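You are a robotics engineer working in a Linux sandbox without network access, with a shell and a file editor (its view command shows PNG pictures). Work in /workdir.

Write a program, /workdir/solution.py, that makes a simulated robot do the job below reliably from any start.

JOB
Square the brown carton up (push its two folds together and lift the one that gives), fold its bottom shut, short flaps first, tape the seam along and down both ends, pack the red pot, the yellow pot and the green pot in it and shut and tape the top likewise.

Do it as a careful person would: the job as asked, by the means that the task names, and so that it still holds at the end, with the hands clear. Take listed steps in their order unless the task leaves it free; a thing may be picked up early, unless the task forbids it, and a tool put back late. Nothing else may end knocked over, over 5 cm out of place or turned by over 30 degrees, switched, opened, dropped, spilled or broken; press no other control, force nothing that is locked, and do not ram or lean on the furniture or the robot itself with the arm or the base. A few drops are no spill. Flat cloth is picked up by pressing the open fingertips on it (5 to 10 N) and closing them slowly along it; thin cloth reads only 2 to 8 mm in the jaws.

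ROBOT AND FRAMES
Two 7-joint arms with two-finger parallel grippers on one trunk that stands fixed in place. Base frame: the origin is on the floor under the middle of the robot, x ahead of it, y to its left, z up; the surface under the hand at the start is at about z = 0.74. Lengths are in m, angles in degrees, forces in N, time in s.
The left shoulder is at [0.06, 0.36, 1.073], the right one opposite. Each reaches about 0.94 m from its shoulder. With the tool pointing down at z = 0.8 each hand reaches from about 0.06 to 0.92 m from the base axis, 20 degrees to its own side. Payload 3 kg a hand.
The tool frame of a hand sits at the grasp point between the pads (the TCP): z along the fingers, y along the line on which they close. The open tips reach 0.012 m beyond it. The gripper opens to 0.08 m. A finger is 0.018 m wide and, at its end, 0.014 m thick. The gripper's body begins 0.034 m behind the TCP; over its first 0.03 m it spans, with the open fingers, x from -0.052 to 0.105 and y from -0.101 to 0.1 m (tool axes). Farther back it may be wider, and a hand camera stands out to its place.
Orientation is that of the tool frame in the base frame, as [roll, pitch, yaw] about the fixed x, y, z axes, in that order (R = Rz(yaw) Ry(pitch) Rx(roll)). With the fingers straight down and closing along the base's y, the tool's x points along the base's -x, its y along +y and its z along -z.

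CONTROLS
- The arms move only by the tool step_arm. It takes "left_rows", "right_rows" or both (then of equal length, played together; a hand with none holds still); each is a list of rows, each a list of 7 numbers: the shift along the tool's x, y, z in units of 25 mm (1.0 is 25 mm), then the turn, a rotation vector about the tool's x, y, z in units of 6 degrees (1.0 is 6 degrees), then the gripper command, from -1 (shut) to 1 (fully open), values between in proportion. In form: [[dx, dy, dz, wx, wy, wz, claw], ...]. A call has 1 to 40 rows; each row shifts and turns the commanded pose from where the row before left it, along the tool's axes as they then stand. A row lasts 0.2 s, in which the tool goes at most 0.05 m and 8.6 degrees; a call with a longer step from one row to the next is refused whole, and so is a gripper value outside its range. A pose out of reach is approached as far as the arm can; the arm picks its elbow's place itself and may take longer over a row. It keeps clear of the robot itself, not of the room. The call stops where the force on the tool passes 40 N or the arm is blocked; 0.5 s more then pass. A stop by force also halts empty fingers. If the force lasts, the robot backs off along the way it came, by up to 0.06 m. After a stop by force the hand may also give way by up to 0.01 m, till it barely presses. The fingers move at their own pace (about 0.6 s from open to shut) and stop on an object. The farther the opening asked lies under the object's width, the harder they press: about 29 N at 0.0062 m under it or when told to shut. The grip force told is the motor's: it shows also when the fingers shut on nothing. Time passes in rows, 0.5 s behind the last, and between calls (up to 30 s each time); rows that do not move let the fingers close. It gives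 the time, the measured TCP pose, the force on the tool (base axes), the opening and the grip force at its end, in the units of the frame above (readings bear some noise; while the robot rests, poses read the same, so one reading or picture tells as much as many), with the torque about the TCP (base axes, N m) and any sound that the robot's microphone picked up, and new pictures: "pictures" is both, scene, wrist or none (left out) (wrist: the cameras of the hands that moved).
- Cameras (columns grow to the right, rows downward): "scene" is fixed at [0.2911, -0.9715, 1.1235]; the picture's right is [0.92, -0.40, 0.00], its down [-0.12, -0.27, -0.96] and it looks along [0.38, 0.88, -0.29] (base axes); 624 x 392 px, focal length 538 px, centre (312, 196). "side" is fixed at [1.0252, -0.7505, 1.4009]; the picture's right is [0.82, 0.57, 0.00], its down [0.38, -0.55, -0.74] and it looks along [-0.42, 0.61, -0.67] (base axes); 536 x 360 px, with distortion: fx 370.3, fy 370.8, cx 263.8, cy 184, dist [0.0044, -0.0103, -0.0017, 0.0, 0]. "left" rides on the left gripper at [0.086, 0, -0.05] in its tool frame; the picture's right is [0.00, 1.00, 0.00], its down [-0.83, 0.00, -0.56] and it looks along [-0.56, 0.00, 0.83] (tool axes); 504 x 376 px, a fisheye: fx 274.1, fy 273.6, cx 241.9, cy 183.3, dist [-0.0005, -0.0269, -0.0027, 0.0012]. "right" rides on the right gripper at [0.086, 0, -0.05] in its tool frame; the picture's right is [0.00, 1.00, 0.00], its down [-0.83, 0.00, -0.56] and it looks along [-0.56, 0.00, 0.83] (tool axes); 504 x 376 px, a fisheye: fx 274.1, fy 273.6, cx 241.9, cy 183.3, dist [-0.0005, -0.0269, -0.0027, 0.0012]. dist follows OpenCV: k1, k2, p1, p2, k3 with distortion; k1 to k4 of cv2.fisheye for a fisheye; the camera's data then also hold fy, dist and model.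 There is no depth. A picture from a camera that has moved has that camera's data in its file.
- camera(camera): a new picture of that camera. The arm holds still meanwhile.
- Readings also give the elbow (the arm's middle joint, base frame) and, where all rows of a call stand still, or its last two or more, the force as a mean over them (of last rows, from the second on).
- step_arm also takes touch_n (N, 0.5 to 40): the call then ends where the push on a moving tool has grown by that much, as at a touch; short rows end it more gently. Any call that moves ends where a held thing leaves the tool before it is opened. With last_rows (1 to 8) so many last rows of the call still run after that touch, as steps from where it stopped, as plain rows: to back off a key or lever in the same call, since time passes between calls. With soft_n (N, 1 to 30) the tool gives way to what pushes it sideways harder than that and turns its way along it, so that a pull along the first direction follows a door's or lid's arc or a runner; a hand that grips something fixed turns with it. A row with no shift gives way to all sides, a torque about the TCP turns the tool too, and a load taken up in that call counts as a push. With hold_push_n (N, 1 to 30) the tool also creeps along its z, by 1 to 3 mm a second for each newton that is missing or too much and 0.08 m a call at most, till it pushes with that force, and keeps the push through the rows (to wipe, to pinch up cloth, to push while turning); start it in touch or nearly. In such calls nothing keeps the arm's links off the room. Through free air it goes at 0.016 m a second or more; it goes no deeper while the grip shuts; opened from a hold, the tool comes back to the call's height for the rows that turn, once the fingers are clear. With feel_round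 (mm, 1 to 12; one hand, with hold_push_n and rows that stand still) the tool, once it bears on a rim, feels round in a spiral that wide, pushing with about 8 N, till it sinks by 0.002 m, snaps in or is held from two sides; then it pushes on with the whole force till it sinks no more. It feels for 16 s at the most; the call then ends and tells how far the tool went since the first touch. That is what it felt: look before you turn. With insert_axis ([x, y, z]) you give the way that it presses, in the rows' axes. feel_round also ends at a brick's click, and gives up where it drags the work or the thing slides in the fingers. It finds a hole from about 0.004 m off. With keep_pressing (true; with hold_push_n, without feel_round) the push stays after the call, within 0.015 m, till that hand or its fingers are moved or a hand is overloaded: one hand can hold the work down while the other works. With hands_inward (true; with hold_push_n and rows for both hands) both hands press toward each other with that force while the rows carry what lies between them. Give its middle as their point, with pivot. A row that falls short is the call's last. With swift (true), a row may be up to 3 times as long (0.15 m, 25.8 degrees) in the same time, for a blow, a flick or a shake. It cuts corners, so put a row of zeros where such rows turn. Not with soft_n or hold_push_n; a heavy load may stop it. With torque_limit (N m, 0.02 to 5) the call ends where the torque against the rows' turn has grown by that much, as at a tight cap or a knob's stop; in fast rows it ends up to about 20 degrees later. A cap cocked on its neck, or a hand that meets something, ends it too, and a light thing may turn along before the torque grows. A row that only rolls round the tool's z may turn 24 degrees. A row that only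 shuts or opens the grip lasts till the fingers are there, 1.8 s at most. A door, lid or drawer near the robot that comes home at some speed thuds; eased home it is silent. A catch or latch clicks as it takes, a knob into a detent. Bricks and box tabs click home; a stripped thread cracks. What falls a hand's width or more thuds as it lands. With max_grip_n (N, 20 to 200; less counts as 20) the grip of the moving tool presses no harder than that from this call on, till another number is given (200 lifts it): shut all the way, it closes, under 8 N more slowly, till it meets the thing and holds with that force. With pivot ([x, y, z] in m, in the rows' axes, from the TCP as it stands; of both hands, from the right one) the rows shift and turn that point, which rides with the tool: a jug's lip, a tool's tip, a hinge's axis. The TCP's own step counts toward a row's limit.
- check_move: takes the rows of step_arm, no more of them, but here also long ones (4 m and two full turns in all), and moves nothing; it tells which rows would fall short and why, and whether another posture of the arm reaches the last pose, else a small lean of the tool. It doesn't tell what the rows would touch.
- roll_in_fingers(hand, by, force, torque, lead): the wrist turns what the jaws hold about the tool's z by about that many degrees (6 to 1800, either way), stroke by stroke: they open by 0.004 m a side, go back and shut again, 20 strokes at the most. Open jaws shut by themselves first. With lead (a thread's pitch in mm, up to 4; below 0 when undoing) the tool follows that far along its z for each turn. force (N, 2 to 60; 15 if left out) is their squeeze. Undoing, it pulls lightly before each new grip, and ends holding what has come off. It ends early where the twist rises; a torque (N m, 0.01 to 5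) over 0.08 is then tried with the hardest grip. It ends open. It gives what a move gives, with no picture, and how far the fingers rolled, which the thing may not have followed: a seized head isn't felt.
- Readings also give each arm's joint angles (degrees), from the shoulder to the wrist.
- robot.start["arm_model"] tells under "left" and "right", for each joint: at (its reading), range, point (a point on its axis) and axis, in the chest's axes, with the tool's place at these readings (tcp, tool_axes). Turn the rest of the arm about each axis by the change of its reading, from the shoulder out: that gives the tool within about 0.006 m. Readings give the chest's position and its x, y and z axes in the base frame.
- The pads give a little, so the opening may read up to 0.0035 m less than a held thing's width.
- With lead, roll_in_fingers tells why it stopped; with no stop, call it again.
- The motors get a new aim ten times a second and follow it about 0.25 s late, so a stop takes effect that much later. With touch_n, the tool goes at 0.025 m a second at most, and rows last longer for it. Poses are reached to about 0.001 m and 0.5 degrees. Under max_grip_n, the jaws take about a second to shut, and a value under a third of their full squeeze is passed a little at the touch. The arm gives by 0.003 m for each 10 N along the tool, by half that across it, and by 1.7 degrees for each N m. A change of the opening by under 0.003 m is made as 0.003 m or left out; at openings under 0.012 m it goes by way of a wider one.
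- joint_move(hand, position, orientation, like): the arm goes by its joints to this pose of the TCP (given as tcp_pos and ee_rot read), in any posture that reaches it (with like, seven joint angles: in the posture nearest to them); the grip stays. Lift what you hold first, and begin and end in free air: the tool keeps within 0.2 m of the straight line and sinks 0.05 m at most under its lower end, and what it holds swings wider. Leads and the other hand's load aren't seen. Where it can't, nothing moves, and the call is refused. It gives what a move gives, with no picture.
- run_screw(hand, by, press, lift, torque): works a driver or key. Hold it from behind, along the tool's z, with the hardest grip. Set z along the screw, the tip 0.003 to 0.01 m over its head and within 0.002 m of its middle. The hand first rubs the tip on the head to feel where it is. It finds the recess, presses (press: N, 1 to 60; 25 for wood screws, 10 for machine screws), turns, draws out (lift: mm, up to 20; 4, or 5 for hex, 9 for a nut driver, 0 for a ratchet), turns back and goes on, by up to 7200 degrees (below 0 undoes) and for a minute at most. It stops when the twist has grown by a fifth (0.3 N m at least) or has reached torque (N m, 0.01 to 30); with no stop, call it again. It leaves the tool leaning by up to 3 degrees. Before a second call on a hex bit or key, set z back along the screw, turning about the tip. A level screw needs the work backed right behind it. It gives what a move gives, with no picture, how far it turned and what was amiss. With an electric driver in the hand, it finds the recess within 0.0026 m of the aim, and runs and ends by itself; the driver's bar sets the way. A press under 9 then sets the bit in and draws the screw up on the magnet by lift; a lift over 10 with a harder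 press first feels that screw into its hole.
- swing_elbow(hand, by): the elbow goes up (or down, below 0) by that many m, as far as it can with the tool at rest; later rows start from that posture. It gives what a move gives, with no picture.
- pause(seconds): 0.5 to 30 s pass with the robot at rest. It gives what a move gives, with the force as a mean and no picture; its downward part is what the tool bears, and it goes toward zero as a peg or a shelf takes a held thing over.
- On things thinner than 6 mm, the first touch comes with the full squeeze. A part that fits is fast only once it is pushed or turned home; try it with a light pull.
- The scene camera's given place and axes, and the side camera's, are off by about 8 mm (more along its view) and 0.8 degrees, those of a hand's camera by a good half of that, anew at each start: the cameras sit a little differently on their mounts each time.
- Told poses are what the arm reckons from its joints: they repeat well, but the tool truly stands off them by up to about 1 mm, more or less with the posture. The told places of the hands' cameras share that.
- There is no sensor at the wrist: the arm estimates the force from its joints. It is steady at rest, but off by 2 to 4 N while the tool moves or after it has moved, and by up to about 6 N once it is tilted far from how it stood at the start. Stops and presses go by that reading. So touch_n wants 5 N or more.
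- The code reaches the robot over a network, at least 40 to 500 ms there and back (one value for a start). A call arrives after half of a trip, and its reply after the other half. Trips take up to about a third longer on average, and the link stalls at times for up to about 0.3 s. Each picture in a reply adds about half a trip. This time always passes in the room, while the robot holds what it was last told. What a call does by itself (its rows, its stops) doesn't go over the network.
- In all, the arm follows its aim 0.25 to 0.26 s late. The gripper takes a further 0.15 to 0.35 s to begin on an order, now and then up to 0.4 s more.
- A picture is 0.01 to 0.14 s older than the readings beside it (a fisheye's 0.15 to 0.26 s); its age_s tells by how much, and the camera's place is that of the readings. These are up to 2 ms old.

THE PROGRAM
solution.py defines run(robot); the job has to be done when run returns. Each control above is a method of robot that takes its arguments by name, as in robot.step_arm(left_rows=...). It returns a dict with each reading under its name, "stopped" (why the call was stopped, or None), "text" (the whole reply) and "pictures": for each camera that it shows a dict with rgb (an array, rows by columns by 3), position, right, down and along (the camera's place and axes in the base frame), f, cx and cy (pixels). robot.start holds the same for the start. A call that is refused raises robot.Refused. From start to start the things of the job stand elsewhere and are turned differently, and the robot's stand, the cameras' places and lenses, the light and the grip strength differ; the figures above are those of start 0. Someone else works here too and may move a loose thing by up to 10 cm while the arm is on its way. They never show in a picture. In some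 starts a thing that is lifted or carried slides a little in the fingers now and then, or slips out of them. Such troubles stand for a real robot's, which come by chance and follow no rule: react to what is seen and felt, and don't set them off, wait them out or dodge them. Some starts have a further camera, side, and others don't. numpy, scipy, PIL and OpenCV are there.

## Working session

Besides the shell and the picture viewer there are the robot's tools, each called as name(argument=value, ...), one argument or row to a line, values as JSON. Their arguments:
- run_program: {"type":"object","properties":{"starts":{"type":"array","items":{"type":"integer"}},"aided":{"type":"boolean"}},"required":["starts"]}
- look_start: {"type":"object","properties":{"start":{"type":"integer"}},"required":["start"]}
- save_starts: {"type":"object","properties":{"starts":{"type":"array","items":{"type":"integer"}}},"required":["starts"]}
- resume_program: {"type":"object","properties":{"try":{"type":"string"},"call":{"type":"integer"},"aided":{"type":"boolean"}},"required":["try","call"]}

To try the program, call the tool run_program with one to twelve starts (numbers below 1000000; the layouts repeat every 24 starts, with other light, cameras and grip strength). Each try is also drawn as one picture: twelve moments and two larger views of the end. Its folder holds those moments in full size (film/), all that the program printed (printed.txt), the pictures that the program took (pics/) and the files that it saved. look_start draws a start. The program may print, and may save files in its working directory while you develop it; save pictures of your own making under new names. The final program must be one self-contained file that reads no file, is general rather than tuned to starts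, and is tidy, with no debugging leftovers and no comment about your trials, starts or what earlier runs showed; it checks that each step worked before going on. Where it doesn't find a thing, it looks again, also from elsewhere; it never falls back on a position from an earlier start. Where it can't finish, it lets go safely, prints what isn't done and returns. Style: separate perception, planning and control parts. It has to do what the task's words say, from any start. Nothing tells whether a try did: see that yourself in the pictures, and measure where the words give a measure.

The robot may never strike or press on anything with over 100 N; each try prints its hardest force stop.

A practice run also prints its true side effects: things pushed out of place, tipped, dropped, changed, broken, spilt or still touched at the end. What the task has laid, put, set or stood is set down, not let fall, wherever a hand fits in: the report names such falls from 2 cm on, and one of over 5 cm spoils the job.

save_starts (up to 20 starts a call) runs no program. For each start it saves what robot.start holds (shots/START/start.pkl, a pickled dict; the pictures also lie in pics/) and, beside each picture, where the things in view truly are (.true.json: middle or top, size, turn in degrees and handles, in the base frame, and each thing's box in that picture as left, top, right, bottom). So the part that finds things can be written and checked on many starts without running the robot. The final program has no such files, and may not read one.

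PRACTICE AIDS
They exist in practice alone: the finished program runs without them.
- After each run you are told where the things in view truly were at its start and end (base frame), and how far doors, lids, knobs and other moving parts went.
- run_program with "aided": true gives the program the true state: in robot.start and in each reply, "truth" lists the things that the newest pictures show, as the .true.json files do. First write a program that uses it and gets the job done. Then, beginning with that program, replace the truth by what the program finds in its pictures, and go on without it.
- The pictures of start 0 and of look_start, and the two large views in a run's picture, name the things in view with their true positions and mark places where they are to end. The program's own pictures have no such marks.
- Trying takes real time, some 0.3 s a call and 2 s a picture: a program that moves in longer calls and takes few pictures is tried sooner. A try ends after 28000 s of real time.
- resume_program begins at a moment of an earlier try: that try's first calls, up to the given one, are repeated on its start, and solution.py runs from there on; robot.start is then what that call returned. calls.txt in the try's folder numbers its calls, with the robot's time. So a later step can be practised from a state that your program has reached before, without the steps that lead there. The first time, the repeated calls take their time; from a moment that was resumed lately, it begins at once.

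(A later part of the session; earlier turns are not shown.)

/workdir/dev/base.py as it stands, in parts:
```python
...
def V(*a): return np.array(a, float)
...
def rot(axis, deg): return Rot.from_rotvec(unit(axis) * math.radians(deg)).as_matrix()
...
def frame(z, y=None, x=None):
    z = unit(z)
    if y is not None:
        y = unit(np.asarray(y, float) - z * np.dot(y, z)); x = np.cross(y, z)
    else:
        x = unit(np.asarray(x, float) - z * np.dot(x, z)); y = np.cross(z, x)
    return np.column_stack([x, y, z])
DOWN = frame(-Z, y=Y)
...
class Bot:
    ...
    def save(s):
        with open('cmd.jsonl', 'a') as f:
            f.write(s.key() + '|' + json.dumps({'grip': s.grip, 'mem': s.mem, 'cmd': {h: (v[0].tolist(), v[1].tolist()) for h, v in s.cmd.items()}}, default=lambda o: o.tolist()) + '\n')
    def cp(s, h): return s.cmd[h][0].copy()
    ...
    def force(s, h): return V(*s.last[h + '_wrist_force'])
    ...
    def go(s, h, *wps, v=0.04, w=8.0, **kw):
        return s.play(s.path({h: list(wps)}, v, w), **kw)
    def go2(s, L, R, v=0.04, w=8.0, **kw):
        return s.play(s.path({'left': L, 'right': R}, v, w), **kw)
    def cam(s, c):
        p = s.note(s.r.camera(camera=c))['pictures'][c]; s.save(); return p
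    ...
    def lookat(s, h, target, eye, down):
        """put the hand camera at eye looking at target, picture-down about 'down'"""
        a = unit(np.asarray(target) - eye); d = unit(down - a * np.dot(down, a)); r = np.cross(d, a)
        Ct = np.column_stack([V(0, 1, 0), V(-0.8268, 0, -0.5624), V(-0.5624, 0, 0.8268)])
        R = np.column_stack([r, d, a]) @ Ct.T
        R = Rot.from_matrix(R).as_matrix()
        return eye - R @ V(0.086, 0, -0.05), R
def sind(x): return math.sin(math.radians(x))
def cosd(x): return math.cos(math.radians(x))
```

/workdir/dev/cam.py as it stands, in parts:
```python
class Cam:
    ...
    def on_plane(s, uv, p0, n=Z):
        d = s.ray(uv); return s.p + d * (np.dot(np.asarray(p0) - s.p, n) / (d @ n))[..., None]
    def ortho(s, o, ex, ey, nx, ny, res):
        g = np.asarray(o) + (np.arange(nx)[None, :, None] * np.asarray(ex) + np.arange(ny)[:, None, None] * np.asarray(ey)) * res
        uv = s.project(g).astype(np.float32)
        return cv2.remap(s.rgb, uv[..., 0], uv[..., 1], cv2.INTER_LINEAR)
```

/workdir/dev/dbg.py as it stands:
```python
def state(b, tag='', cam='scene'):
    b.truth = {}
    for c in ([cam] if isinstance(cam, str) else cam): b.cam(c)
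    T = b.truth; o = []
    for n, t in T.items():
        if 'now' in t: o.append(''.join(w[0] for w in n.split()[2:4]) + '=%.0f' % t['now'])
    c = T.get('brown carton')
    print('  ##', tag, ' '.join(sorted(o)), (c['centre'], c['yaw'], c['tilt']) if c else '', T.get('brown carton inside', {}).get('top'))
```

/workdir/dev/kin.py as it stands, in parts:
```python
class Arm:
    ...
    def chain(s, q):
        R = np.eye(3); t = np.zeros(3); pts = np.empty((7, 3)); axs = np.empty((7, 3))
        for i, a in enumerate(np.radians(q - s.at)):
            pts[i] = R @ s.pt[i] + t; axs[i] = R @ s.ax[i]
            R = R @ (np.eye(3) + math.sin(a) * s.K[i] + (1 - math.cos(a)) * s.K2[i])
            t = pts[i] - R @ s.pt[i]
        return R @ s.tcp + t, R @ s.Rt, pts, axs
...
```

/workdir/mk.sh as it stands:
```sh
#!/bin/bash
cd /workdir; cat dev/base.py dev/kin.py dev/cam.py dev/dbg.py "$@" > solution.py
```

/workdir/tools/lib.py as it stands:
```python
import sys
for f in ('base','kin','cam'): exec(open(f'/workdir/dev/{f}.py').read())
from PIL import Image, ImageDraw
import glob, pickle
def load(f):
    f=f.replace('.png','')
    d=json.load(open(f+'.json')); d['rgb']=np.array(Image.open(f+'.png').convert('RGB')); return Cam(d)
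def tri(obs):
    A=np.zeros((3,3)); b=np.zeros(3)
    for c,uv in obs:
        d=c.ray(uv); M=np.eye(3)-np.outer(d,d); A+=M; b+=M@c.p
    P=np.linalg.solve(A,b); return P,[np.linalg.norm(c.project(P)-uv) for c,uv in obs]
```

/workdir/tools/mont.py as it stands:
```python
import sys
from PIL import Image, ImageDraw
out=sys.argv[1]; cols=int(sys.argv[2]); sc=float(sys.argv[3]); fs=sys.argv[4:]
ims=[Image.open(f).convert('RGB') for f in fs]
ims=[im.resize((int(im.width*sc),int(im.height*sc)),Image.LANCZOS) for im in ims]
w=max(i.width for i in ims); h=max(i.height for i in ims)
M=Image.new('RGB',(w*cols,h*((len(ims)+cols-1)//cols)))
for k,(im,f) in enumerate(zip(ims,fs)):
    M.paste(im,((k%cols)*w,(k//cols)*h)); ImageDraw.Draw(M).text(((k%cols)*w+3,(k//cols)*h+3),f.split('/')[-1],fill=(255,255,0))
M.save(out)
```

run_program(
  starts=[6],
  aided=true,
)

```text
start 6: the program ran to its end; ended at 60 s after 27 calls; force stops 0; side effects: none; picture: runs/017_start6/film.png
truly, at the start (base frame, m): brown carton middle [0.62, -0.145, 0.742], turned -90.0 degrees; red pot middle [0.74, 0.18, 0.76], turned 10.0 degrees; brown carton inside top [0.575, -0.145, 0.818], turned -90.0 degrees; yellow pot middle [0.798, 0.011, 0.76], turned -132.0 degrees; green pot middle [0.5, 0.101, 0.76], turned 128.0 degrees; brown carton back wall middle [0.62, -0.295, 0.751], turned to 178.0 degrees (shut 90.0, open 0.0); brown carton back top flap middle [0.709, -0.295, 0.751], turned to 0.0 degrees (shut 90.0, open 0.0); brown carton right wall middle [0.62, -0.33, 0.744], turned to 2.0 degrees (shut 90.0, open 0.0); brown carton back bottom flap middle [0.531, -0.295, 0.751], turned to 0.0 degrees (shut 90.0, open 0.0); brown carton right top flap middle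 [0.705, -0.33, 0.744], turned to -0.0 degrees (shut 90.0, open 0.0); brown carton right bottom flap middle [0.535, -0.33, 0.744], turned to -0.0 degrees (shut 90.0, open 0.0); brown carton left wall middle [0.62, -0.11, 0.748], turned to 2.0 degrees (shut 90.0, open 0.0); brown carton front top flap middle [0.709, -0.145, 0.742], turned to 0.0 degrees (shut 90.0, open 0.0); brown carton front bottom flap middle [0.531, -0.145, 0.742], turned to 0.0 degrees (shut 90.0, open 0.0); brown carton left top flap middle [0.705, -0.11, 0.748], turned to 0.0 degrees (shut 90.0, open 0.0); brown carton left bottom flap middle [0.535, -0.11, 0.748], turned to 0.0 degrees (shut 90.0, open 0.0)
truly, at the end (base frame, m): brown carton middle [0.624, -0.146, 0.742], turned -90.0 degrees; red pot middle [0.74, 0.18, 0.76], turned 10.0 degrees; brown carton inside top [0.579, -0.146, 0.818], turned -90.0 degrees; yellow pot middle [0.798, 0.011, 0.76], turned -132.0 degrees; green pot middle [0.5, 0.3, 0.76], turned 128.0 degrees; brown carton right wall middle [0.624, -0.277, 0.816], turned to 74.9 degrees (shut 90.0, open 0.0); brown carton back wall middle [0.624, -0.185, 0.89], turned to 105.1 degrees (shut 90.0, open 0.0); brown carton right bottom flap middle [0.539, -0.277, 0.815], turned to -0.0 degrees (shut 90.0, open 0.0); brown carton right top flap middle [0.709, -0.277, 0.815], turned to -0.0 degrees (shut 90.0, open 0.0); brown carton back bottom flap middle [0.535, -0.185, 0.89], turned to 0.0 degrees (shut 90.0, open 0.0); brown carton back top flap middle [0.713, -0.185, 0.89], turned to 0.0 degrees (shut 90.0, open 0.0); brown carton front bottom flap middle [0.535, -0.146, 0.742], turned to 0.1 degrees (shut 90.0, open 0.0); brown carton front top flap middle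 [0.713, -0.146, 0.742], turned to 0.1 degrees (shut 90.0, open 0.0); brown carton left wall middle [0.624, -0.054, 0.817], turned to 74.9 degrees (shut 90.0, open 0.0); brown carton left bottom flap middle [0.539, -0.054, 0.817], turned to 0.0 degrees (shut 90.0, open 0.0); brown carton left top flap middle [0.709, -0.054, 0.817], turned to 0.0 degrees (shut 90.0, open 0.0)
truly, parts that move: brown carton back wall turns from 90 (shut) to 0 (open) degrees: 178 at the start, 45 to 178 on the way, 105.1 at the end; brown carton back top flap turns from 90 (shut) to 0 (open) degrees: 0 at the start, 0 to 0 on the way, 0 at the end; brown carton right wall turns from 90 (shut) to 0 (open) degrees: 2 at the start, 2 to 135.1 on the way, 74.9 at the end; brown carton back bottom flap turns from 90 (shut) to 0 (open) degrees: 0 at the start, 0 to 0 on the way, 0 at the end; brown carton right top flap turns from 90 (shut) to 0 (open) degrees: -0 at the start, -0 to -0 on the way, -0 at the end; brown carton right bottom flap turns from 90 (shut) to 0 (open) degrees: -0 at the start, -0 to -0 on the way, -0 at the end; brown carton left wall turns from 90 (shut) to 0 (open) degrees: 2 at the start, 2 to 135.1 on the way, 74.9 at the end; brown carton front top flap turns from 90 (shut) to 0 (open) degrees: 0 at the start, 0 to 0.1 on the way, 0.1 at the end
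  ## 55 F [-1.8 13.2  5.8] [ -0.1 -10.5   0.8] bb=0 bt=0 bw=122 fb=0 ft=0 lb=0 lt=0 lw=58 rb=-0 rt=-0 rw=58 ([0.622, -0.151, 0.742], -90.0, 0) [0.578, -0.151, 0.819]
  ## rest F [0.1 0.1 0.9] [ 0.6 -0.4 -0.3] bb=0 bw=162 fb=0 ft=0 lb=0 lt=0 lw=18 rb=-0 rt=-0 rw=18 ([0.621, -0.149, 0.742], -90.0, 0) [0.576, -0.149, 0.818]
  ## vee F [-0.2 -0.7  1. ] [0.1 0.5 0.4] bb=0 bt=0 bw=163 fb=0 ft=0 lb=0 lt=0 lw=17 rb=-0 rw=17 ([0.621, -0.149, 0.742], -90.0, 0) [0.576, -0.149, 0.818]
  ## (60, 20, 0.003, 0.001) F [ 1.   6.8 -3.8] [ 0.8 -7.8  8.5] bb=0 bt=0 bw=119 fb=0 ft=0 lb=0 lt=0 lw=61 rb=-0 rt=-0 rw=61 ([0.622, -0.142, 0.744], -90.0, 1) [0.578, -0.144, 0.821]
  ## (82, 20, 0.002, 0.006) F [-1.4 18.3 -1.1] [ -1.5 -16.9  13. ] bb=0 bt=0 bw=100 fb=0 ft=0 lb=0 lt=0 lw=80 rb=-0 rt=-0 rw=80 ([0.624, -0.144, 0.742], -90.0, 0) [0.579, -0.144, 0.818]
  ## left off F [ 0.7 -2.4  0.1] [ 0.4 -4.7 16.2] bb=0 bt=0 bw=98 fb=0 ft=0 lb=0 lt=0 lw=82 rb=-0 rt=-0 rw=82 ([0.624, -0.144, 0.742], -90.0, 0) [0.579, -0.144, 0.818]
  ## 100 F [0.6 1.6 0.9] [ 1.1  0.1 12.3] bb=0 bt=0 bw=79 fb=0 ft=0 lb=0 lt=0 lw=101 rb=-0 rt=-0 rw=101 ([0.624, -0.144, 0.742], -90.0, 0) [0.579, -0.144, 0.818]
  ## 120 F [0.5 1.7 0.9] [1.3 2.1 6.4] bb=0 bt=0 bw=57 fb=0 ft=0 lb=0 lt=0 lw=123 rb=-0 rt=-0 rw=123 ([0.623, -0.147, 0.742], -90.0, 0) [0.578, -0.147, 0.818]
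  ## 140 F [0.5 1.7 0.8] [ -4.8 -10.3  31.8] bb=0 bt=0 bw=45 fb=0 ft=0 lb=0 lt=0 lw=135 rb=-0 rt=-0 rw=135 ([0.626, -0.144, 0.742], -90.0, 0) [0.581, -0.144, 0.818]
  ## released F [0.8 1.4 0.7] [0.1 0.8 0.7] bb=0 bt=0 bw=105 fb=0 ft=0 lb=0 lt=0 lw=75 rb=-0 rt=-0 rw=75 ([0.624, -0.146, 0.742], -90.0, 0) [0.579, -0.146, 0.818]
```

```bash
cd /workdir
cat runs/017_start6/calls.txt | tail -9 | tr '\n' ';'
cat > dev/e10.py <<'E'
def run(robot):
    b = Bot(robot)
    state(b, 'start', ['scene', 'side'])
    c = b.truth['brown carton']; a = rot(Z, c['yaw']) @ X; d = np.cross(Z, a)
    F = V(*b.truth['brown carton back bottom flap']['centre']) - 0.020*d
    R0 = frame(d, x=a)
    b.go('right', (F - 0.05*d + 0.12*Z + 0.05*a, frame(d - Z, x=a), 0.05), (F - 0.06*d, R0), (F, R0), hold=1)
    b.go('right', (None, None, 0), hold=4, max_grip_n=200)
    state(b, 'gripped', ['scene', 'side'])
    goal = V(0.695, -0.1, 0)
    W = []
    for p in range(0, 91, 10):
        q = F + (goal - F)*p/90; q[2] = 0.74 + 0.232*sind(p) + 0.15*cosd(p) + 0.02
        W.append((q, frame(d*cosd(p) - Z*sind(p), x=a)))
    b.go('right', *W, hold=1, v=0.03, w=5)
    state(b, 'hanging', ['scene', 'side'])
    b.go('right', (b.cp('right') - 0.021*Z, None), v=0.01, hold=1)
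    b.go('right', (None, None, 0.03), hold=3); b.go('right', (b.cp('right') + 0.1*Z, None))
    state(b, 'stands', ['scene', 'side', 'right'])
    for n, t in b.truth.items():
        if 'carton' in n: print(n, t.get('centre'), t.get('pivot'), t.get('axis'), t.get('handles'))
E
./mk.sh dev/e10.py
```

```text
19 45.5 s step_arm;20 47.7 s step_arm;21 47.9 s camera;22 50.1 s step_arm;23 50.4 s camera;24 52.6 s step_arm;25 52.8 s camera;26 59.8 s step_arm;27 60.0 s camera;
```

resume_program(
  try="017_start6",
  call=27,
  aided=true,
)

```text
start 6: the program ran to its end; ended at 82 s after 15 calls; force stops 0; side effects: none; picture: runs/018_start6/film.png
truly, at the start (base frame, m): brown carton middle [0.62, -0.145, 0.742], turned -90.0 degrees; red pot middle [0.74, 0.18, 0.76], turned 10.0 degrees; brown carton inside top [0.575, -0.145, 0.818], turned -90.0 degrees; yellow pot middle [0.798, 0.011, 0.76], turned -132.0 degrees; green pot middle [0.5, 0.101, 0.76], turned 128.0 degrees; brown carton back wall middle [0.62, -0.295, 0.751], turned to 178.0 degrees (shut 90.0, open 0.0); brown carton back top flap middle [0.709, -0.295, 0.751], turned to 0.0 degrees (shut 90.0, open 0.0); brown carton right wall middle [0.62, -0.33, 0.744], turned to 2.0 degrees (shut 90.0, open 0.0); brown carton back bottom flap middle [0.531, -0.295, 0.751], turned to 0.0 degrees (shut 90.0, open 0.0); brown carton right top flap middle [0.705, -0.33, 0.744], turned to -0.0 degrees (shut 90.0, open 0.0); brown carton right bottom flap middle [0.535, -0.33, 0.744], turned to -0.0 degrees (shut 90.0, open 0.0); brown carton left wall middle [0.62, -0.11, 0.748], turned to 2.0 degrees (shut 90.0, open 0.0); brown carton front top flap middle [0.709, -0.145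, 0.742], turned to 0.0 degrees (shut 90.0, open 0.0); brown carton front bottom flap middle [0.531, -0.145, 0.742], turned to 0.0 degrees (shut 90.0, open 0.0); brown carton left top flap middle [0.705, -0.11, 0.748], turned to 0.0 degrees (shut 90.0, open 0.0); brown carton left bottom flap middle [0.535, -0.11, 0.748], turned to 0.0 degrees (shut 90.0, open 0.0)
truly, at the end (base frame, m): brown carton middle [0.546, -0.068, 0.866], turned -90.0 degrees; red pot middle [0.74, 0.18, 0.76], turned 10.0 degrees; brown carton inside top [0.623, -0.068, 0.911], turned -90.0 degrees; yellow pot middle [0.798, 0.011, 0.76], turned -132.0 degrees; green pot middle [0.5, 0.3, 0.76], turned 128.0 degrees; brown carton back bottom flap middle [0.697, -0.101, 0.955], turned to -0.4 degrees (shut 90.0, open 0.0); brown carton left bottom flap middle [0.622, 0.027, 0.951], turned to 0.0 degrees (shut 90.0, open 0.0); brown carton right bottom flap middle [0.621, -0.196, 0.951], turned to -0.0 degrees (shut 90.0, open 0.0); brown carton left wall middle [0.622, 0.027, 0.866], turned to 77.1 degrees (shut 90.0, open 0.0); brown carton front bottom flap middle [0.547, -0.068, 0.955], turned to 0.1 degrees (shut 90.0, open 0.0); brown carton back wall middle [0.696, -0.101, 0.866], turned to 102.9 degrees (shut 90.0, open 0.0); brown carton left top flap middle [0.622, 0.027, 0.782], turned to 0.0 degrees (shut 90.0, open 0.0); brown carton right wall middle [0.621, -0.196, 0.866], turned to 77.1 degrees (shut 90.0, open 0.0); brown carton back top flap middle [0.696, -0.101, 0.778], turned to 0.4 degrees (shut 90.0, open 0.0); brown carton front top flap middle [0.547, -0.068, 0.778], turned to 0.2 degrees (shut 90.0, open 0.0); brown carton right top flap middle [0.621, -0.196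, 0.782], turned to -0.0 degrees (shut 90.0, open 0.0)
truly, parts that move: brown carton back wall turns from 90 (shut) to 0 (open) degrees: 178 at the start, 45 to 178 on the way, 102.9 at the end; brown carton back top flap turns from 90 (shut) to 0 (open) degrees: 0 at the start, 0 to 0.4 on the way, 0.4 at the end; brown carton right wall turns from 90 (shut) to 0 (open) degrees: 2 at the start, 2 to 135.1 on the way, 77.1 at the end; brown carton back bottom flap turns from 90 (shut) to 0 (open) degrees: 0 at the start, -2.3 to 0 on the way, -0.4 at the end; brown carton right top flap turns from 90 (shut) to 0 (open) degrees: -0 at the start, -0 to -0 on the way, -0 at the end; brown carton right bottom flap turns from 90 (shut) to 0 (open) degrees: -0 at the start, -0 to -0 on the way, -0 at the end; brown carton left wall turns from 90 (shut) to 0 (open) degrees: 2 at the start, 2 to 135.1 on the way, 77.1 at the end; brown carton front top flap turns from 90 (shut) to 0 (open) degrees: 0 at the start, 0 to 0.2 on the way, 0.2 at the end
.3deg F [ 1.9 -0.4  3. ] open 0.05 q [  46.6   17.7  -11.2  155.4 -143.6   82.    88.4]
t=69.6 r at [ 0.5156 -0.1855  0.8907] err [ 0.6 -0.5  0.7] 0.4deg F [ 2.  -0.5  2.8] open 0.0032 q [  46.5   17.7  -11.2  155.4 -143.6   81.9   88.4]
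  ## gripped bb=-0 bt=0 bw=105 fb=0 ft=0 lb=0 lt=0 lw=75 rb=-0 rt=-0 rw=75 ([0.624, -0.146, 0.742], -90.0, 0) [0.579, -0.146, 0.819]
t=74.9 r at [ 0.6954 -0.1012  0.9917] err [ 0.4 -1.2 -0.3] 0.1deg F [-0.1  1.3 -0.3] open 0.0032 q [ 27.   28.3  -5.8  90.8   3.   61.  -69.6]
  ## hanging bb=-2 bt=0 bw=103 fb=0 ft=0 lb=0 lt=0 lw=77 rb=-0 rt=-0 rw=77 ([0.548, -0.068, 0.877], -90.0, 88) [0.622, -0.068, 0.924]
t=77.1 r at [ 0.697  -0.101   0.9752] err [ 2.  -1.   4.2] 0.2deg F [-1.1  0.1  6.4] open 0.0032 q [ 28.7  29.8  -8.   91.1   4.9  59.5 -70.8]
t=79.4 r at [ 0.6971 -0.101   0.9753] err [ 2.1 -1.   4.3] 0.4deg F [-0.7  0.5 -0.2] open 0.03 q [ 28.6  29.8  -7.9  90.9   4.9  59.7 -70.8]
t=80.8 r at [ 0.6966 -0.1015  1.0712] err [ 1.6 -1.5  0.2] 0.4deg F [ 1.   0.  -0.2] open 0.03 q [ 28.2  25.5  -7.6  83.3   3.4  71.8 -69.8]
  ## stands bb=-0 bt=0 bw=103 fb=0 ft=0 lb=0 lt=0 lw=77 rb=-0 rt=-0 rw=77 ([0.546, -0.068, 0.866], -90.0, 90) [0.623, -0.068, 0.911]
brown carton [0.546, -0.068, 0.866] None None None
brown carton inside None None None None
brown carton back bottom flap [0.697, -0.101, 0.955] [0.696, -0.101, 0.917] [0.0, -1.0, 0.0] [[0.697, -0.137, 0.985]]
brown carton left bottom flap [0.622, 0.027, 0.951] [0.622, 0.027, 0.913] [0.97, -0.22, 0.0] [[0.645, 0.022, 0.981]]
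brown carton right bottom flap [0.621, -0.196, 0.951] [0.621, -0.196, 0.913] [-0.97, 0.22, 0.0] [[0.598, -0.191, 0.981]]
brown carton left wall [0.622, 0.027, 0.866] [0.695, 0.009, 0.866] [0.0, 0.0, 1.0] None
brown carton front bottom flap [0.547, -0.068, 0.955] [0.546, -0.068, 0.917] [0.0, 1.0, 0.0] [[0.547, -0.032, 0.985]]
brown carton back wall [0.696, -0.101, 0.866] [0.695, -0.211, 0.866] [0.0, 0.0, 1.0] None
brown carton left top flap [0.622, 0.027, 0.782] [0.622, 0.027, 0.82] [-0.97, 0.22, 0.0] [[0.622, 0.027, 0.752]]
brown carton right wall [0.621, -0.196, 0.866] [0.548, -0.178, 0.866] [0.0, 0.0, 1.0] None
brown carton back top flap [0.696, -0.101, 0.778] [0.696, -0.101, 0.816] [0.0, 1.0, 0.0] [[0.696, -0.101, 0.748]]
brown carton front top flap [0.547, -0.068, 0.778] [0.546, -0.068, 0.816] [0.0, -1.0, 0.0] [[0.547, -0.068, 0.748]]
brown carton right top flap [0.621, -0.196, 0.782] [0.621, -0.196, 0.82] [0.97, -0.22, 0.0] [[0.621, -0.196, 0.752]]
```

```bash
cd /workdir
tail -3 runs/018_start6/calls.txt
cat >> dev/dbg.py <<'E'
def box(b):
    T = b.truth
    f, k = V(*T['brown carton front bottom flap']['pivot']), V(*T['brown carton back bottom flap']['pivot'])
    return (f + k)/2, V(*T['brown carton back bottom flap']['axis'])
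E
cat > dev/e11.py <<'E'
def run(robot):
    b = Bot(robot)
    def rep(tag, c='scene'): state(b, '%s F %s %s' % (tag, b.force('left'), b.force('right')), c)
    rep('start', ['scene', 'side'])
    M, a = box(b); M[2] = 0.913
    def push(s, d, h, p=10):
        R = frame(-s*a*cosd(p) - Z*sind(p), x=Z)
        return (M + s*a*(0.1115 - d) + h*Z - 0.012*R[:,2] + 0.009*R[:,0], R, 0.02)
    b.go('right', (b.cp('right') + 0.2*a, None))
    b.go2([push(-1, -0.06, 0.1), push(-1, -0.02, 0.04)], [push(1, -0.06, 0.1), push(1, -0.02, 0.04)], hold=1)
    b.quiet = True
    for d, h in [(0.015, 0.04), (0.03, 0.03), (0.038, 0.015), (0.038, 0.002)]:
        b.go2([push(-1, d, h)], [push(1, d, h)], v=0.006, hold=1); rep((d, h))
    b.go2([push(-1, 0.03, 0.03), push(-1, -0.02, 0.05)], [push(1, 0.03, 0.03), push(1, -0.02, 0.05)], v=0.01, hold=1); rep('released', ['scene', 'side'])
E
./mk.sh dev/e11.py
```

```text
40 81.0 s camera
41 81.3 s camera
42 81.7 s camera
```

resume_program(
  try="018_start6",
  call=42,
  aided=true,
)

```text
start 6: the program ran to its end; ended at 96 s after 15 calls; force stops 0; side effects: none; picture: runs/019_start6/film.png
truly, at the start (base frame, m): brown carton middle [0.62, -0.145, 0.742], turned -90.0 degrees; red pot middle [0.74, 0.18, 0.76], turned 10.0 degrees; brown carton inside top [0.575, -0.145, 0.818], turned -90.0 degrees; yellow pot middle [0.798, 0.011, 0.76], turned -132.0 degrees; green pot middle [0.5, 0.101, 0.76], turned 128.0 degrees; brown carton back wall middle [0.62, -0.295, 0.751], turned to 178.0 degrees (shut 90.0, open 0.0); brown carton back top flap middle [0.709, -0.295, 0.751], turned to 0.0 degrees (shut 90.0, open 0.0); brown carton right wall middle [0.62, -0.33, 0.744], turned to 2.0 degrees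 (shut 90.0, open 0.0); brown carton back bottom flap middle [0.531, -0.295, 0.751], turned to 0.0 degrees (shut 90.0, open 0.0); brown carton right top flap middle [0.705, -0.33, 0.744], turned to -0.0 degrees (shut 90.0, open 0.0); brown carton right bottom flap middle [0.535, -0.33, 0.744], turned to -0.0 degrees (shut 90.0, open 0.0); brown carton left wall middle [0.62, -0.11, 0.748], turned to 2.0 degrees (shut 90.0, open 0.0); brown carton front top flap middle [0.709, -0.145, 0.742], turned to 0.0 degrees (shut 90.0, open 0.0); brown carton front bottom flap middle [0.531, -0.145, 0.742], turned to 0.0 degrees (shut 90.0, open 0.0); brown carton left top flap middle [0.705, -0.11, 0.748], turned to 0.0 degrees (shut 90.0, open 0.0); brown carton left bottom flap middle [0.535, -0.11, 0.748], turned to 0.0 degrees (shut 90.0, open 0.0)
truly, at the end (base frame, m): brown carton middle [0.546, -0.068, 0.866], turned -90.0 degrees; red pot middle [0.74, 0.18, 0.76], turned 10.0 degrees; brown carton inside top [0.623, -0.068, 0.911], turned -90.0 degrees; yellow pot middle [0.798, 0.011, 0.76], turned -132.0 degrees; green pot middle [0.5, 0.3, 0.76], turned 128.0 degrees; brown carton left bottom flap middle [0.622, 0.027, 0.951], turned to 0.0 degrees (shut 90.0, open 0.0); brown carton right bottom flap middle [0.621, -0.196, 0.951], turned to -0.0 degrees (shut 90.0, open 0.0); brown carton left wall middle [0.622, 0.027, 0.866], turned to 77.1 degrees (shut 90.0, open 0.0); brown carton front bottom flap middle [0.547, -0.068, 0.955], turned to 0.1 degrees (shut 90.0, open 0.0); brown carton right wall middle [0.621, -0.196, 0.866], turned to 77.1 degrees (shut 90.0, open 0.0); brown carton back bottom flap middle [0.697, -0.101, 0.955], turned to -0.4 degrees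 (shut 90.0, open 0.0); brown carton left top flap middle [0.622, 0.027, 0.782], turned to 0.0 degrees (shut 90.0, open 0.0); brown carton back wall middle [0.696, -0.101, 0.866], turned to 102.9 degrees (shut 90.0, open 0.0); brown carton right top flap middle [0.621, -0.196, 0.782], turned to -0.0 degrees (shut 90.0, open 0.0); brown carton front top flap middle [0.547, -0.068, 0.778], turned to 0.2 degrees (shut 90.0, open 0.0); brown carton back top flap middle [0.696, -0.101, 0.778], turned to 0.4 degrees (shut 90.0, open 0.0)
truly, parts that move: brown carton back wall turns from 90 (shut) to 0 (open) degrees: 178 at the start, 102.9 to 178 on the way, 102.9 at the end; brown carton back top flap turns from 90 (shut) to 0 (open) degrees: 0 at the start, 0 to 0.4 on the way, 0.4 at the end; brown carton right wall turns from 90 (shut) to 0 (open) degrees: 2 at the start, 2 to 77.1 on the way, 77.1 at the end; brown carton back bottom flap turns from 90 (shut) to 0 (open) degrees: 0 at the start, -2.3 to 0 on the way, -0.4 at the end; brown carton right top flap turns from 90 (shut) to 0 (open) degrees: -0 at the start, -0 to -0 on the way, -0 at the end; brown carton right bottom flap turns from 90 (shut) to 0 (open) degrees: -0 at the start, -0 to -0 on the way, -0 at the end; brown carton left wall turns from 90 (shut) to 0 (open) degrees: 2 at the start, 2 to 77.1 on the way, 77.1 at the end; brown carton front top flap turns from 90 (shut) to 0 (open) degrees: 0 at the start, 0 to 0.2 on the way, 0.2 at the end
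.6 -15.7  68.3  46.9 122.4  -5.4]
   STOP: stopped in row 2 (left hand): the arm was blocked (forearm on something outside); the commanded [('left', array([0.6085, 0.1109, 0.9959]), array([ -34.8,   29.1,   48.9,  139.2,  -36. ,  -32.9, -144. ])), ('right', array([ 0.6499, -0.2767,  1.0411]), array([  4. ,  42.3, -15.6,  69.5,  47.9, 121.7,  -4.4]))]
  ## (0.015, 0.04) F [-0.2  0.8  1.1] [-2.3  2.4 -3.1] bb=-0 bt=0 bw=103 fb=0 ft=0 lb=0 lt=0 lw=77 rb=-0 rt=-0 rw=77 ([0.546, -0.068, 0.866], -90.0, 90) [0.623, -0.068, 0.911]
   STOP: stopped in row 2 (left hand): the arm was blocked (forearm on something outside); the commanded [('left', array([0.6075, 0.1077, 0.996 ]), array([ -34.5,   29.3,   48.8,  139.2,  -36. ,  -33.2, -144.9])), ('right', array([ 0.6497, -0.2755,  1.04  ]), array([  4. ,  41.9, -15.6,  70.5,  48.3, 121.2,  -4.2]))]
  ## (0.03, 0.03) F [0.1 0.1 1.5] [-0.9  3.4 -3.4] bb=-0 bt=0 bw=103 fb=0 ft=0 lb=0 lt=0 lw=77 rb=-0 rt=-0 rw=77 ([0.546, -0.068, 0.866], -90.0, 90) [0.623, -0.068, 0.911]
   STOP: stopped in row 2 (left hand): the arm was blocked (forearm on something outside); the commanded [('left', array([0.6063, 0.105 , 0.9966]), array([ -34.8,   29.5,   49.5,  139.3,  -35.8,  -33.1, -145.8])), ('right', array([ 0.6493, -0.2743,  1.0399]), array([  4. ,  41.8, -15.5,  70.7,  48.5, 121.1,  -3.8]))]
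  ## (0.038, 0.015) F [-0.8  0.1  1.4] [-1.8  2.2 -2.1] bb=-0 bt=0 bw=103 fb=0 ft=0 lb=0 lt=0 lw=77 rb=-0 rt=-0 rw=77 ([0.546, -0.068, 0.866], -90.0, 90) [0.623, -0.068, 0.911]
   STOP: stopped in row 2 (left hand): the arm was blocked (forearm on something outside); the commanded [('left', array([0.6041, 0.1013, 0.9981]), array([ -35. ,   29.8,   50. ,  139.2,  -36.2,  -33. , -146.4])), ('right', array([ 0.6491, -0.2738,  1.0395]), array([  4. ,  41.8, -15.4,  70.8,  48.6, 120.9,  -3.4]))]
  ## (0.038, 0.002) F [-0.3 -0.5  2.1] [-2.1  2.3 -2.2] bb=-0 bt=0 bw=103 fb=0 ft=0 lb=0 lt=0 lw=77 rb=-0 rt=-0 rw=77 ([0.546, -0.068, 0.866], -90.0, 90) [0.623, -0.068, 0.911]
   STOP: stopped in row 2 (left hand): the arm was blocked; the commanded pose is now the measured one [('left', array([0.6024, 0.0977, 0.999 ]), array([ -35.1,   30. ,   50.5,  139.3,  -36.1,  -33.1, -147.4])), ('right', array([ 0.6494, -0.2725,  1.0395]), array([  3.8,  41.8, -15.2,  71. ,  49.3, 121. ,  -2.9]))]
  ## released F [-0.3  0.6  1.8] [-2.4  2.2 -1.6] bb=-0 bt=0 bw=103 fb=0 ft=0 lb=0 lt=0 lw=77 rb=-0 rt=-0 rw=77 ([0.546, -0.068, 0.866], -90.0, 90) [0.623, -0.068, 0.911]
```

```bash
cd /workdir; head -c 1200 runs/019_start6/printed.txt; ls runs/019_start6/pics | grep png | tr '\n' ' '; f=$(ls runs/019_start6/pics/*_side.png | tail -1); g=$(ls runs/019_start6/pics/*_scene.png | tail -1); python3 tools/mont.py v/a.png 2 1.3 $f $g
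```

```text
no cmd record
  ## start F [1.7 0.8 0.2] [ 0.7 -0.1  0.7] bb=-0 bt=0 bw=103 fb=0 ft=0 lb=0 lt=0 lw=77 rb=-0 rt=-0 rw=77 ([0.546, -0.068, 0.866], -90.0, 90) [0.623, -0.068, 0.911]
t=84.2 r at [ 0.6956 -0.3015  1.0709] err [-0.8 -0.5  0.1] 0.1deg F [1.2 1.  0.1] open 0.03 q [ 15.8  16.3 -11.9  97.3   3.6  67.1 -87.1]
   STOP: stopped in row 15 (left hand): the arm was blocked (forearm on something outside); the commande [('left', array([0.6111, 0.1174, 0.9952]), array([ -34.3,   27.8,   47.9,  139.5,  -35.1,  -32.6, -141.7])), ('right', array([ 0.6511, -0.279 ,  1.0432]), array([  4. ,  42.6, -15.7,  68.3,  46.9, 122.4,  -5.4]))]
t=88.9 l at [0.6111 0.1174 0.9952] err [-9.9    60.1451 31.253 ] 73.9deg F [1.9 1.8 2.4] open 0.02 q [ -34.3   27.8   47.9  139.5  -35.1  -32.6 -141.7]
t=88.9 r at [ 0.6511 -0.279   1.0432] err [ 30.1    -52.7451  79.253 ] 73.4deg F [-2.2  2.6 -3. ] open 0.02 q [  4.   42.6 -15.7  68.3  46.9 122.4  -5.4]
   STOP: stopped in row 2 (left hand): the arm was blocked (forearm on something outside); the commanded [('left', array([0.6085, 0.1109, 0.9959]), array([ -34.8,   29.1,   48.9,  139.2,  -36. ,  -32.9, -144. ])), ('right', array([ 0.6499, -0.2767,  1.0411])057_right.png 058_scene.png 059_side.png 064_scene.png 066_scene.png 068_scene.png 070_scene.png 072_scene.png 073_side.png 
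```

View /workdir/v/a.png

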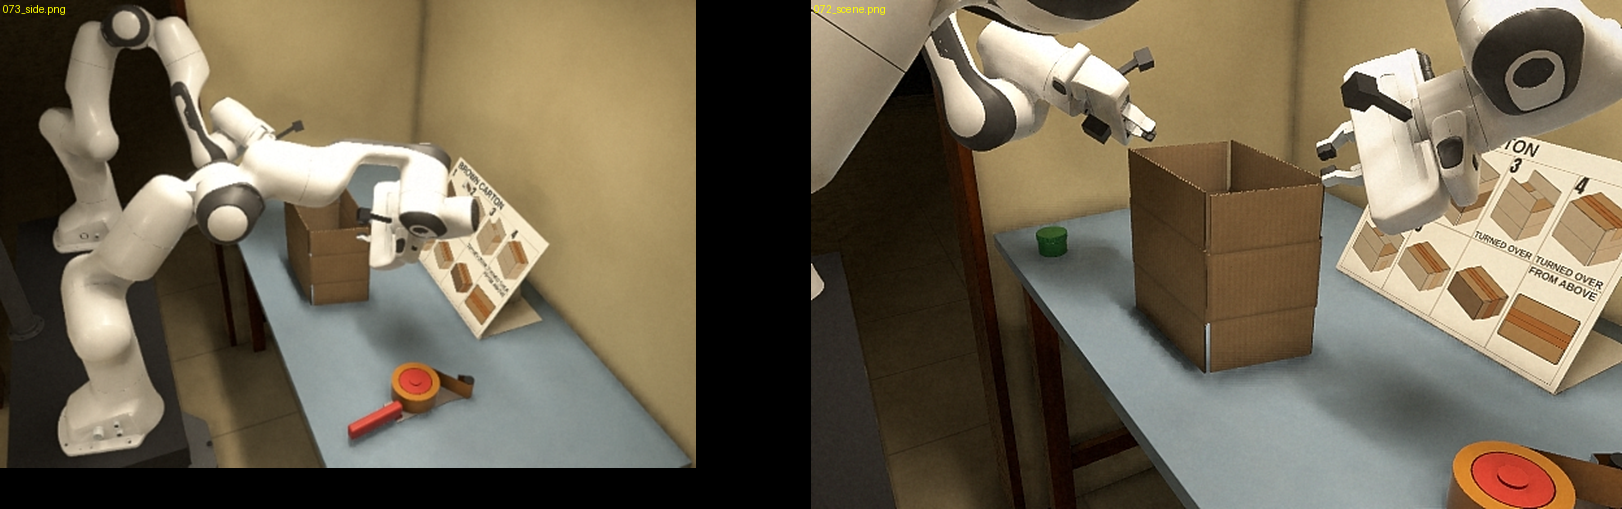

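```bash
cd /workdir; cat > /tmp/t.py <<'E'
exec(open('/workdir/tools/lib.py').read())
st=pickle.load(open('shots/6/start.pkl','rb'))
A=Arm(st,'left')
print(st['arm_model']['left'])
for q in ([-34.3,27.8,47.9,139.5,-35.1,-32.6,-141.7],[14.2,49.1,19.5,102.1,8.7,21.8,-71.7]):
    p,R,pts,axs=A.chain(V(*q)); print(p,R[:,2]); print(np.c_[pts,axs])
c=load('runs/019_start6/pics/072_scene'); s=load('runs/019_start6/pics/073_side')
for uv in [(975-811,285),(935-811,100),(995-811,400)]: print(c.on_plane(V(*uv)/1.3,V(0,0.45,0),Y))
print(tri([(c,V(975-811,285)/1.3),(s,V(226,290)/1.3)]))
E
python3 /tmp/t.py
cat > dev/e12.py <<'E'
def run(robot):
    b = Bot(robot); b.quiet = True
    P = V(0.55, 0.0, 1.0)
    b.go('right', b.lookat('right', P + 0.05*Z, V(0.55, -0.2, 1.08), Z))
    for yaw in (0, 90, -90):
        b.go('left', (P, rot(Z, yaw) @ DOWN, 0.08 if yaw else 0.02), hold=2); b.cam('right')
    b.go('left', b.lookat('left', V(0.3, 0.5, 1.0), V(0.55, 0.05, 1.1), Z), hold=2); b.cam('left')
E
./mk.sh dev/e12.py
```

```text
{'at': [12.52, -8.87, 5.15, 132.14, 0.95, 56.75, 17.12], 'range': [[-164.0, 164.0], [-99.0, 99.0], [-164.0, 164.0], [6.0, 174.0], [-164.0, 164.0], [-33.0, 179.0], [-209.0, 119.0]], 'point': [[0.06, 0.36, 0.0], [0.06, 0.36, 0.0], [0.0124, 0.3706, 0.3122], [0.0901, 0.3457, 0.3249], [0.4397, 0.2368, 0.183], [0.4397, 0.2368, 0.183], [0.5238, 0.211, 0.076]], 'axis': [[0.0, 0.0, -1.0], [0.2167, 0.9762, 0.0], [0.1506, -0.0334, -0.988], [0.3025, 0.9531, 0.0139], [-0.799, 0.2456, 0.549], [0.2938, 0.9559, 0.0001], [0.0008, -0.0003, 1.0]], 'slides': [False, False, False, False, False, False, False], 'tcp': [0.5237, 0.211, -0.024], 'tool_axes': [[-1.0, -0.0006, 0.0008], [-0.0006, 1.0, 0.0003], [-0.0008, 0.0003, -1.0]]}
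[0.6113 0.117  0.9952] [ 0.6137 -0.6252 -0.4821]
[[ 0.0601  0.3598  1.0729  0.      0.     -1.    ]
 [ 0.0601  0.3598  1.0729 -0.5636  0.8261  0.    ]
 [ 0.1818  0.4429  1.3524 -0.3852 -0.2628 -0.8846]
 [ 0.2568  0.4198  1.3267  0.1644  0.9237 -0.346 ]
 [ 0.4483  0.2702  1.0182 -0.2968  0.3809  0.8757]
 [ 0.4483  0.2702  1.0182  0.6754  0.732  -0.0893]
 [ 0.5499  0.1795  1.0434 -0.6137  0.6252  0.4821]]
[ 0.6205 -0.021   0.756 ] [-0.0014 -0.3404 -0.9403]
[[ 0.0601  0.3598  1.0729  0.      0.     -1.    ]
 [ 0.0601  0.3598  1.0729  0.2452  0.9695  0.    ]
 [ 0.2916  0.3013  1.2798 -0.7327  0.1854 -0.6548]
 [ 0.3343  0.262   1.221   0.4431  0.8602 -0.2523]
 [ 0.5372  0.0754  0.9413 -0.3514  0.4257  0.8339]
 [ 0.5372  0.0754  0.9413  0.3133  0.8928 -0.3236]
 [ 0.6207  0.0131  0.85    0.0014  0.3404  0.9403]]
[0.3785 0.45   0.6248]
[0.3655 0.45   0.9942]
[0.3786 0.45   0.3424]
(array([ 0.2854, -0.3185,  1.0002]), [np.float64(31.612623104594604), np.float64(11.52603370503024)])
```

run_program(
  starts=[6],
)

```text
start 6: the program ran to its end; ended at 21 s after 9 calls; force stops 0; side effects: none; picture: runs/020_start6/film.png
truly, at the start (base frame, m): brown carton middle [0.62, -0.145, 0.742], turned -90.0 degrees; red pot middle [0.74, 0.18, 0.76], turned 10.0 degrees; brown carton inside top [0.575, -0.145, 0.818], turned -90.0 degrees; yellow pot middle [0.798, 0.011, 0.76], turned -132.0 degrees; green pot middle [0.5, 0.101, 0.76], turned 128.0 degrees; brown carton back wall middle [0.62, -0.295, 0.751], turned to 178.0 degrees (shut 90.0, open 0.0); brown carton back top flap middle [0.709, -0.295, 0.751], turned to 0.0 degrees (shut 90.0, open 0.0); brown carton right wall middle [0.62, -0.33, 0.744], turned to 2.0 degrees (shut 90.0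, open 0.0); brown carton back bottom flap middle [0.531, -0.295, 0.751], turned to 0.0 degrees (shut 90.0, open 0.0); brown carton right top flap middle [0.705, -0.33, 0.744], turned to -0.0 degrees (shut 90.0, open 0.0); brown carton right bottom flap middle [0.535, -0.33, 0.744], turned to -0.0 degrees (shut 90.0, open 0.0); brown carton left wall middle [0.62, -0.11, 0.748], turned to 2.0 degrees (shut 90.0, open 0.0); brown carton front top flap middle [0.709, -0.145, 0.742], turned to 0.0 degrees (shut 90.0, open 0.0); brown carton front bottom flap middle [0.531, -0.145, 0.742], turned to 0.0 degrees (shut 90.0, open 0.0); brown carton left top flap middle [0.705, -0.11, 0.748], turned to 0.0 degrees (shut 90.0, open 0.0); brown carton left bottom flap middle [0.535, -0.11, 0.748], turned to 0.0 degrees (shut 90.0, open 0.0)
truly, at the end (base frame, m): red pot middle [0.74, 0.18, 0.76], turned 10.0 degrees; brown carton inside top [0.575, -0.145, 0.818], turned -90.0 degrees; yellow pot middle [0.798, 0.011, 0.76], turned -132.0 degrees; green pot middle [0.5, 0.101, 0.76], turned 128.0 degrees; brown carton left bottom flap middle [0.535, -0.11, 0.748], turned to 0.0 degrees (shut 90.0, open 0.0); brown carton left wall middle [0.62, -0.11, 0.748], turned to 2.0 degrees (shut 90.0, open 0.0); brown carton front bottom flap middle [0.531, -0.145, 0.742], turned to 0.0 degrees (shut 90.0, open 0.0); brown carton left top flap middle [0.705, -0.11, 0.748], turned to 0.0 degrees (shut 90.0, open 0.0); brown carton front top flap middle [0.709, -0.145, 0.742], turned to 0.0 degrees (shut 90.0, open 0.0); brown carton back bottom flap middle [0.531, -0.295, 0.751], turned to 0.0 degrees (shut 90.0, open 0.0); brown carton back wall middle [0.62, -0.295, 0.751],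 turned to 178.0 degrees (shut 90.0, open 0.0); brown carton right bottom flap middle [0.535, -0.33, 0.744], turned to -0.0 degrees (shut 90.0, open 0.0); brown carton right wall middle [0.62, -0.33, 0.744], turned to 2.0 degrees (shut 90.0, open 0.0); brown carton back top flap middle [0.709, -0.295, 0.751], turned to 0.0 degrees (shut 90.0, open 0.0)
truly, parts that move: brown carton back wall turns from 90 (shut) to 0 (open) degrees: 178 at the start, 178 to 178 on the way, 178 at the end; brown carton back top flap turns from 90 (shut) to 0 (open) degrees: 0 at the start, 0 to 0 on the way, 0 at the end; brown carton right wall turns from 90 (shut) to 0 (open) degrees: 2 at the start, 2 to 2 on the way, 2 at the end; brown carton back bottom flap turns from 90 (shut) to 0 (open) degrees: 0 at the start, 0 to 0 on the way, 0 at the end; brown carton right top flap turns from 90 (shut) to 0 (open) degrees: -0 at the start, -0 to -0 on the way, -0 at the end; brown carton right bottom flap turns from 90 (shut) to 0 (open) degrees: -0 at the start, -0 to -0 on the way, -0 at the end; brown carton left wall turns from 90 (shut) to 0 (open) degrees: 2 at the start, 2 to 2 on the way, 2 at the end; brown carton front top flap turns from 90 (shut) to 0 (open) degrees: 0 at the start, 0 to 0 on the way, 0 at the end
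```

```bash
cd /workdir; python3 tools/mont.py v/a.png 2 1.5 $(ls runs/020_start6/pics/*.png | grep -v 000_)
```

```text
(no output)
```

View /workdir/v/a.png

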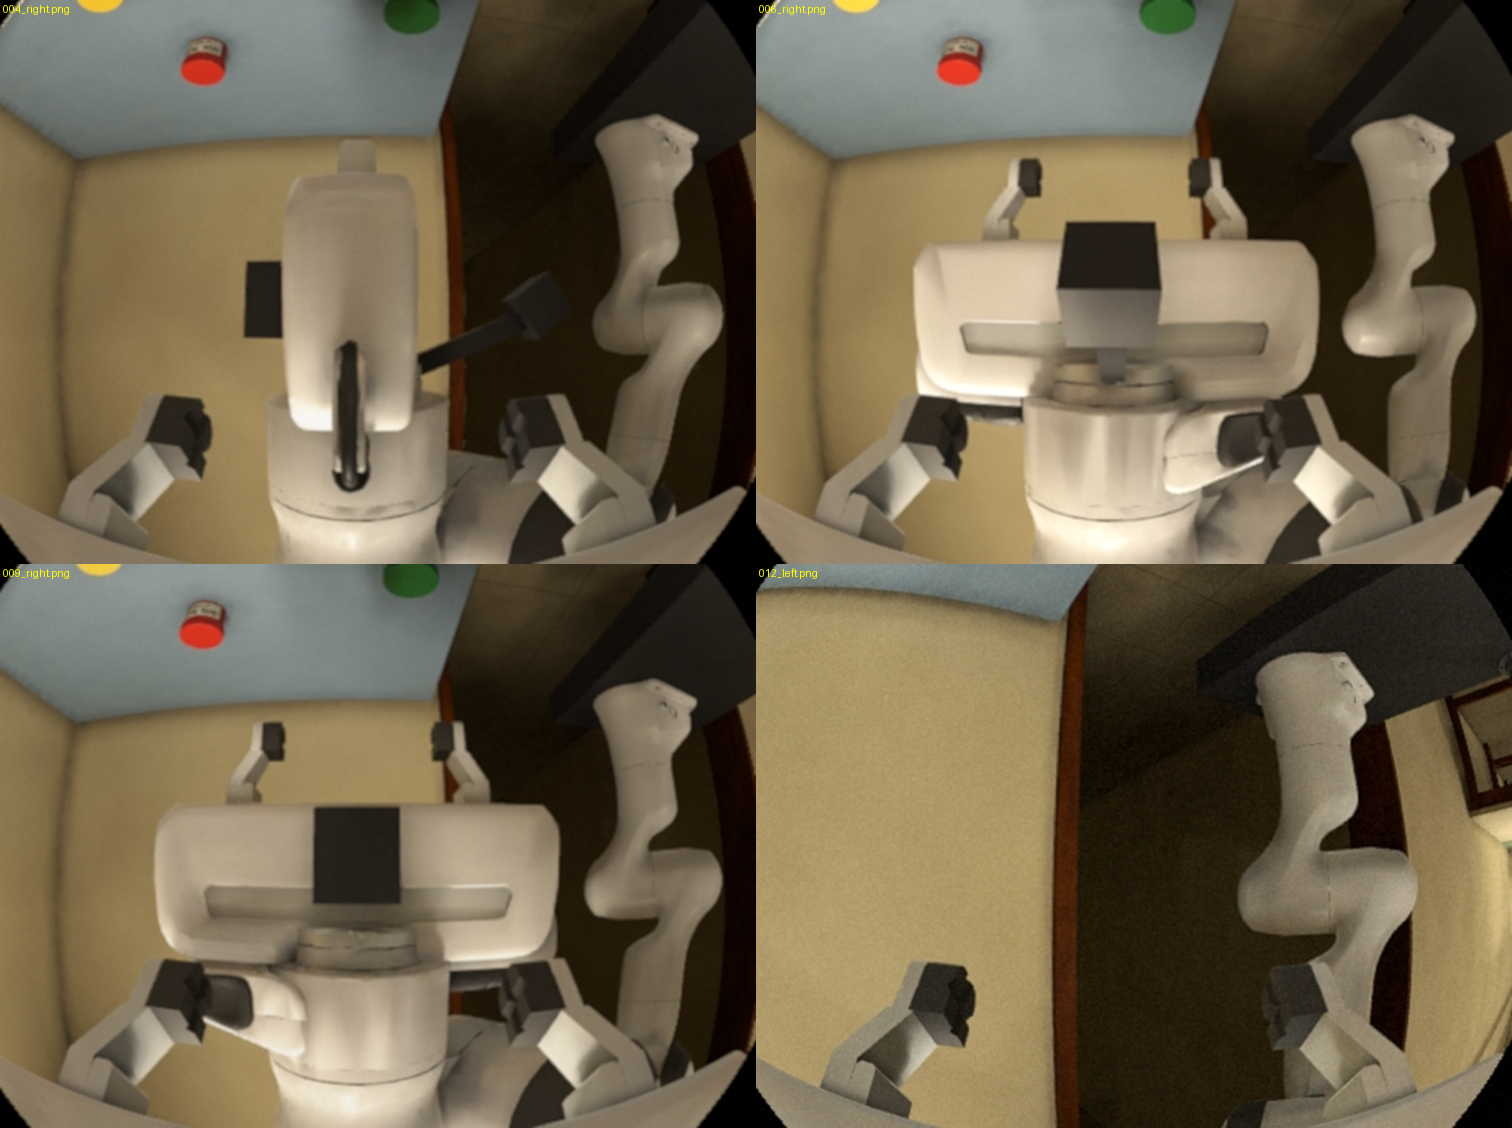

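```bash
cd /workdir; cat > /tmp/t.py <<'E'
exec(open('/workdir/tools/lib.py').read())
P=V(0.55,0,1.0); ims=[]
for f,off in (('004',0),('004',-0.02),('009',0),('009',-0.052)):
    c=load(f'runs/020_start6/pics/{f}_right')
    im=c.ortho(P+V(-0.12,off,0.16),X,-Z,480,360,0.0005).copy()
    for k in range(0,481,40): cv2.line(im,(k,0),(k,359),(0,255,0) if k!=240 else (255,0,0),1)
    for k in range(0,361,40): cv2.line(im,(0,k),(479,k),(0,255,0) if k!=320 else (255,0,0),1)
    ims.append(im)
Image.fromarray(np.vstack([np.hstack(ims[:2]),np.hstack(ims[2:])])).resize((1440,1080)).save('v/a.png')
l=load('runs/020_start6/pics/012_left'); r=load('runs/020_start6/pics/004_right')
print(tri([(l,V(1062-756,622-564)/1.5),(r,V(438,135)/1.5)]))
for uv in [(1054-756,900-564),(1079-756,900-564),(1085-756,610-564)]:
    print(l.on_plane(V(*uv)/1.5,V(0,0.45,0),Y), l.on_plane(V(*uv)/1.5,V(0,0.42,0),Y))
E
python3 /tmp/t.py
```

```text
(array([0.4157, 0.4506, 0.7315]), [np.float64(1.4414122151059283), np.float64(1.1129797850992484)])
[0.4057 0.45   1.0848] [0.4165 0.42   1.0862]
[0.3776 0.45   1.084 ] [0.3905 0.42   1.0854]
[0.3815 0.45   0.6976] [0.3941 0.42   0.7279]
```

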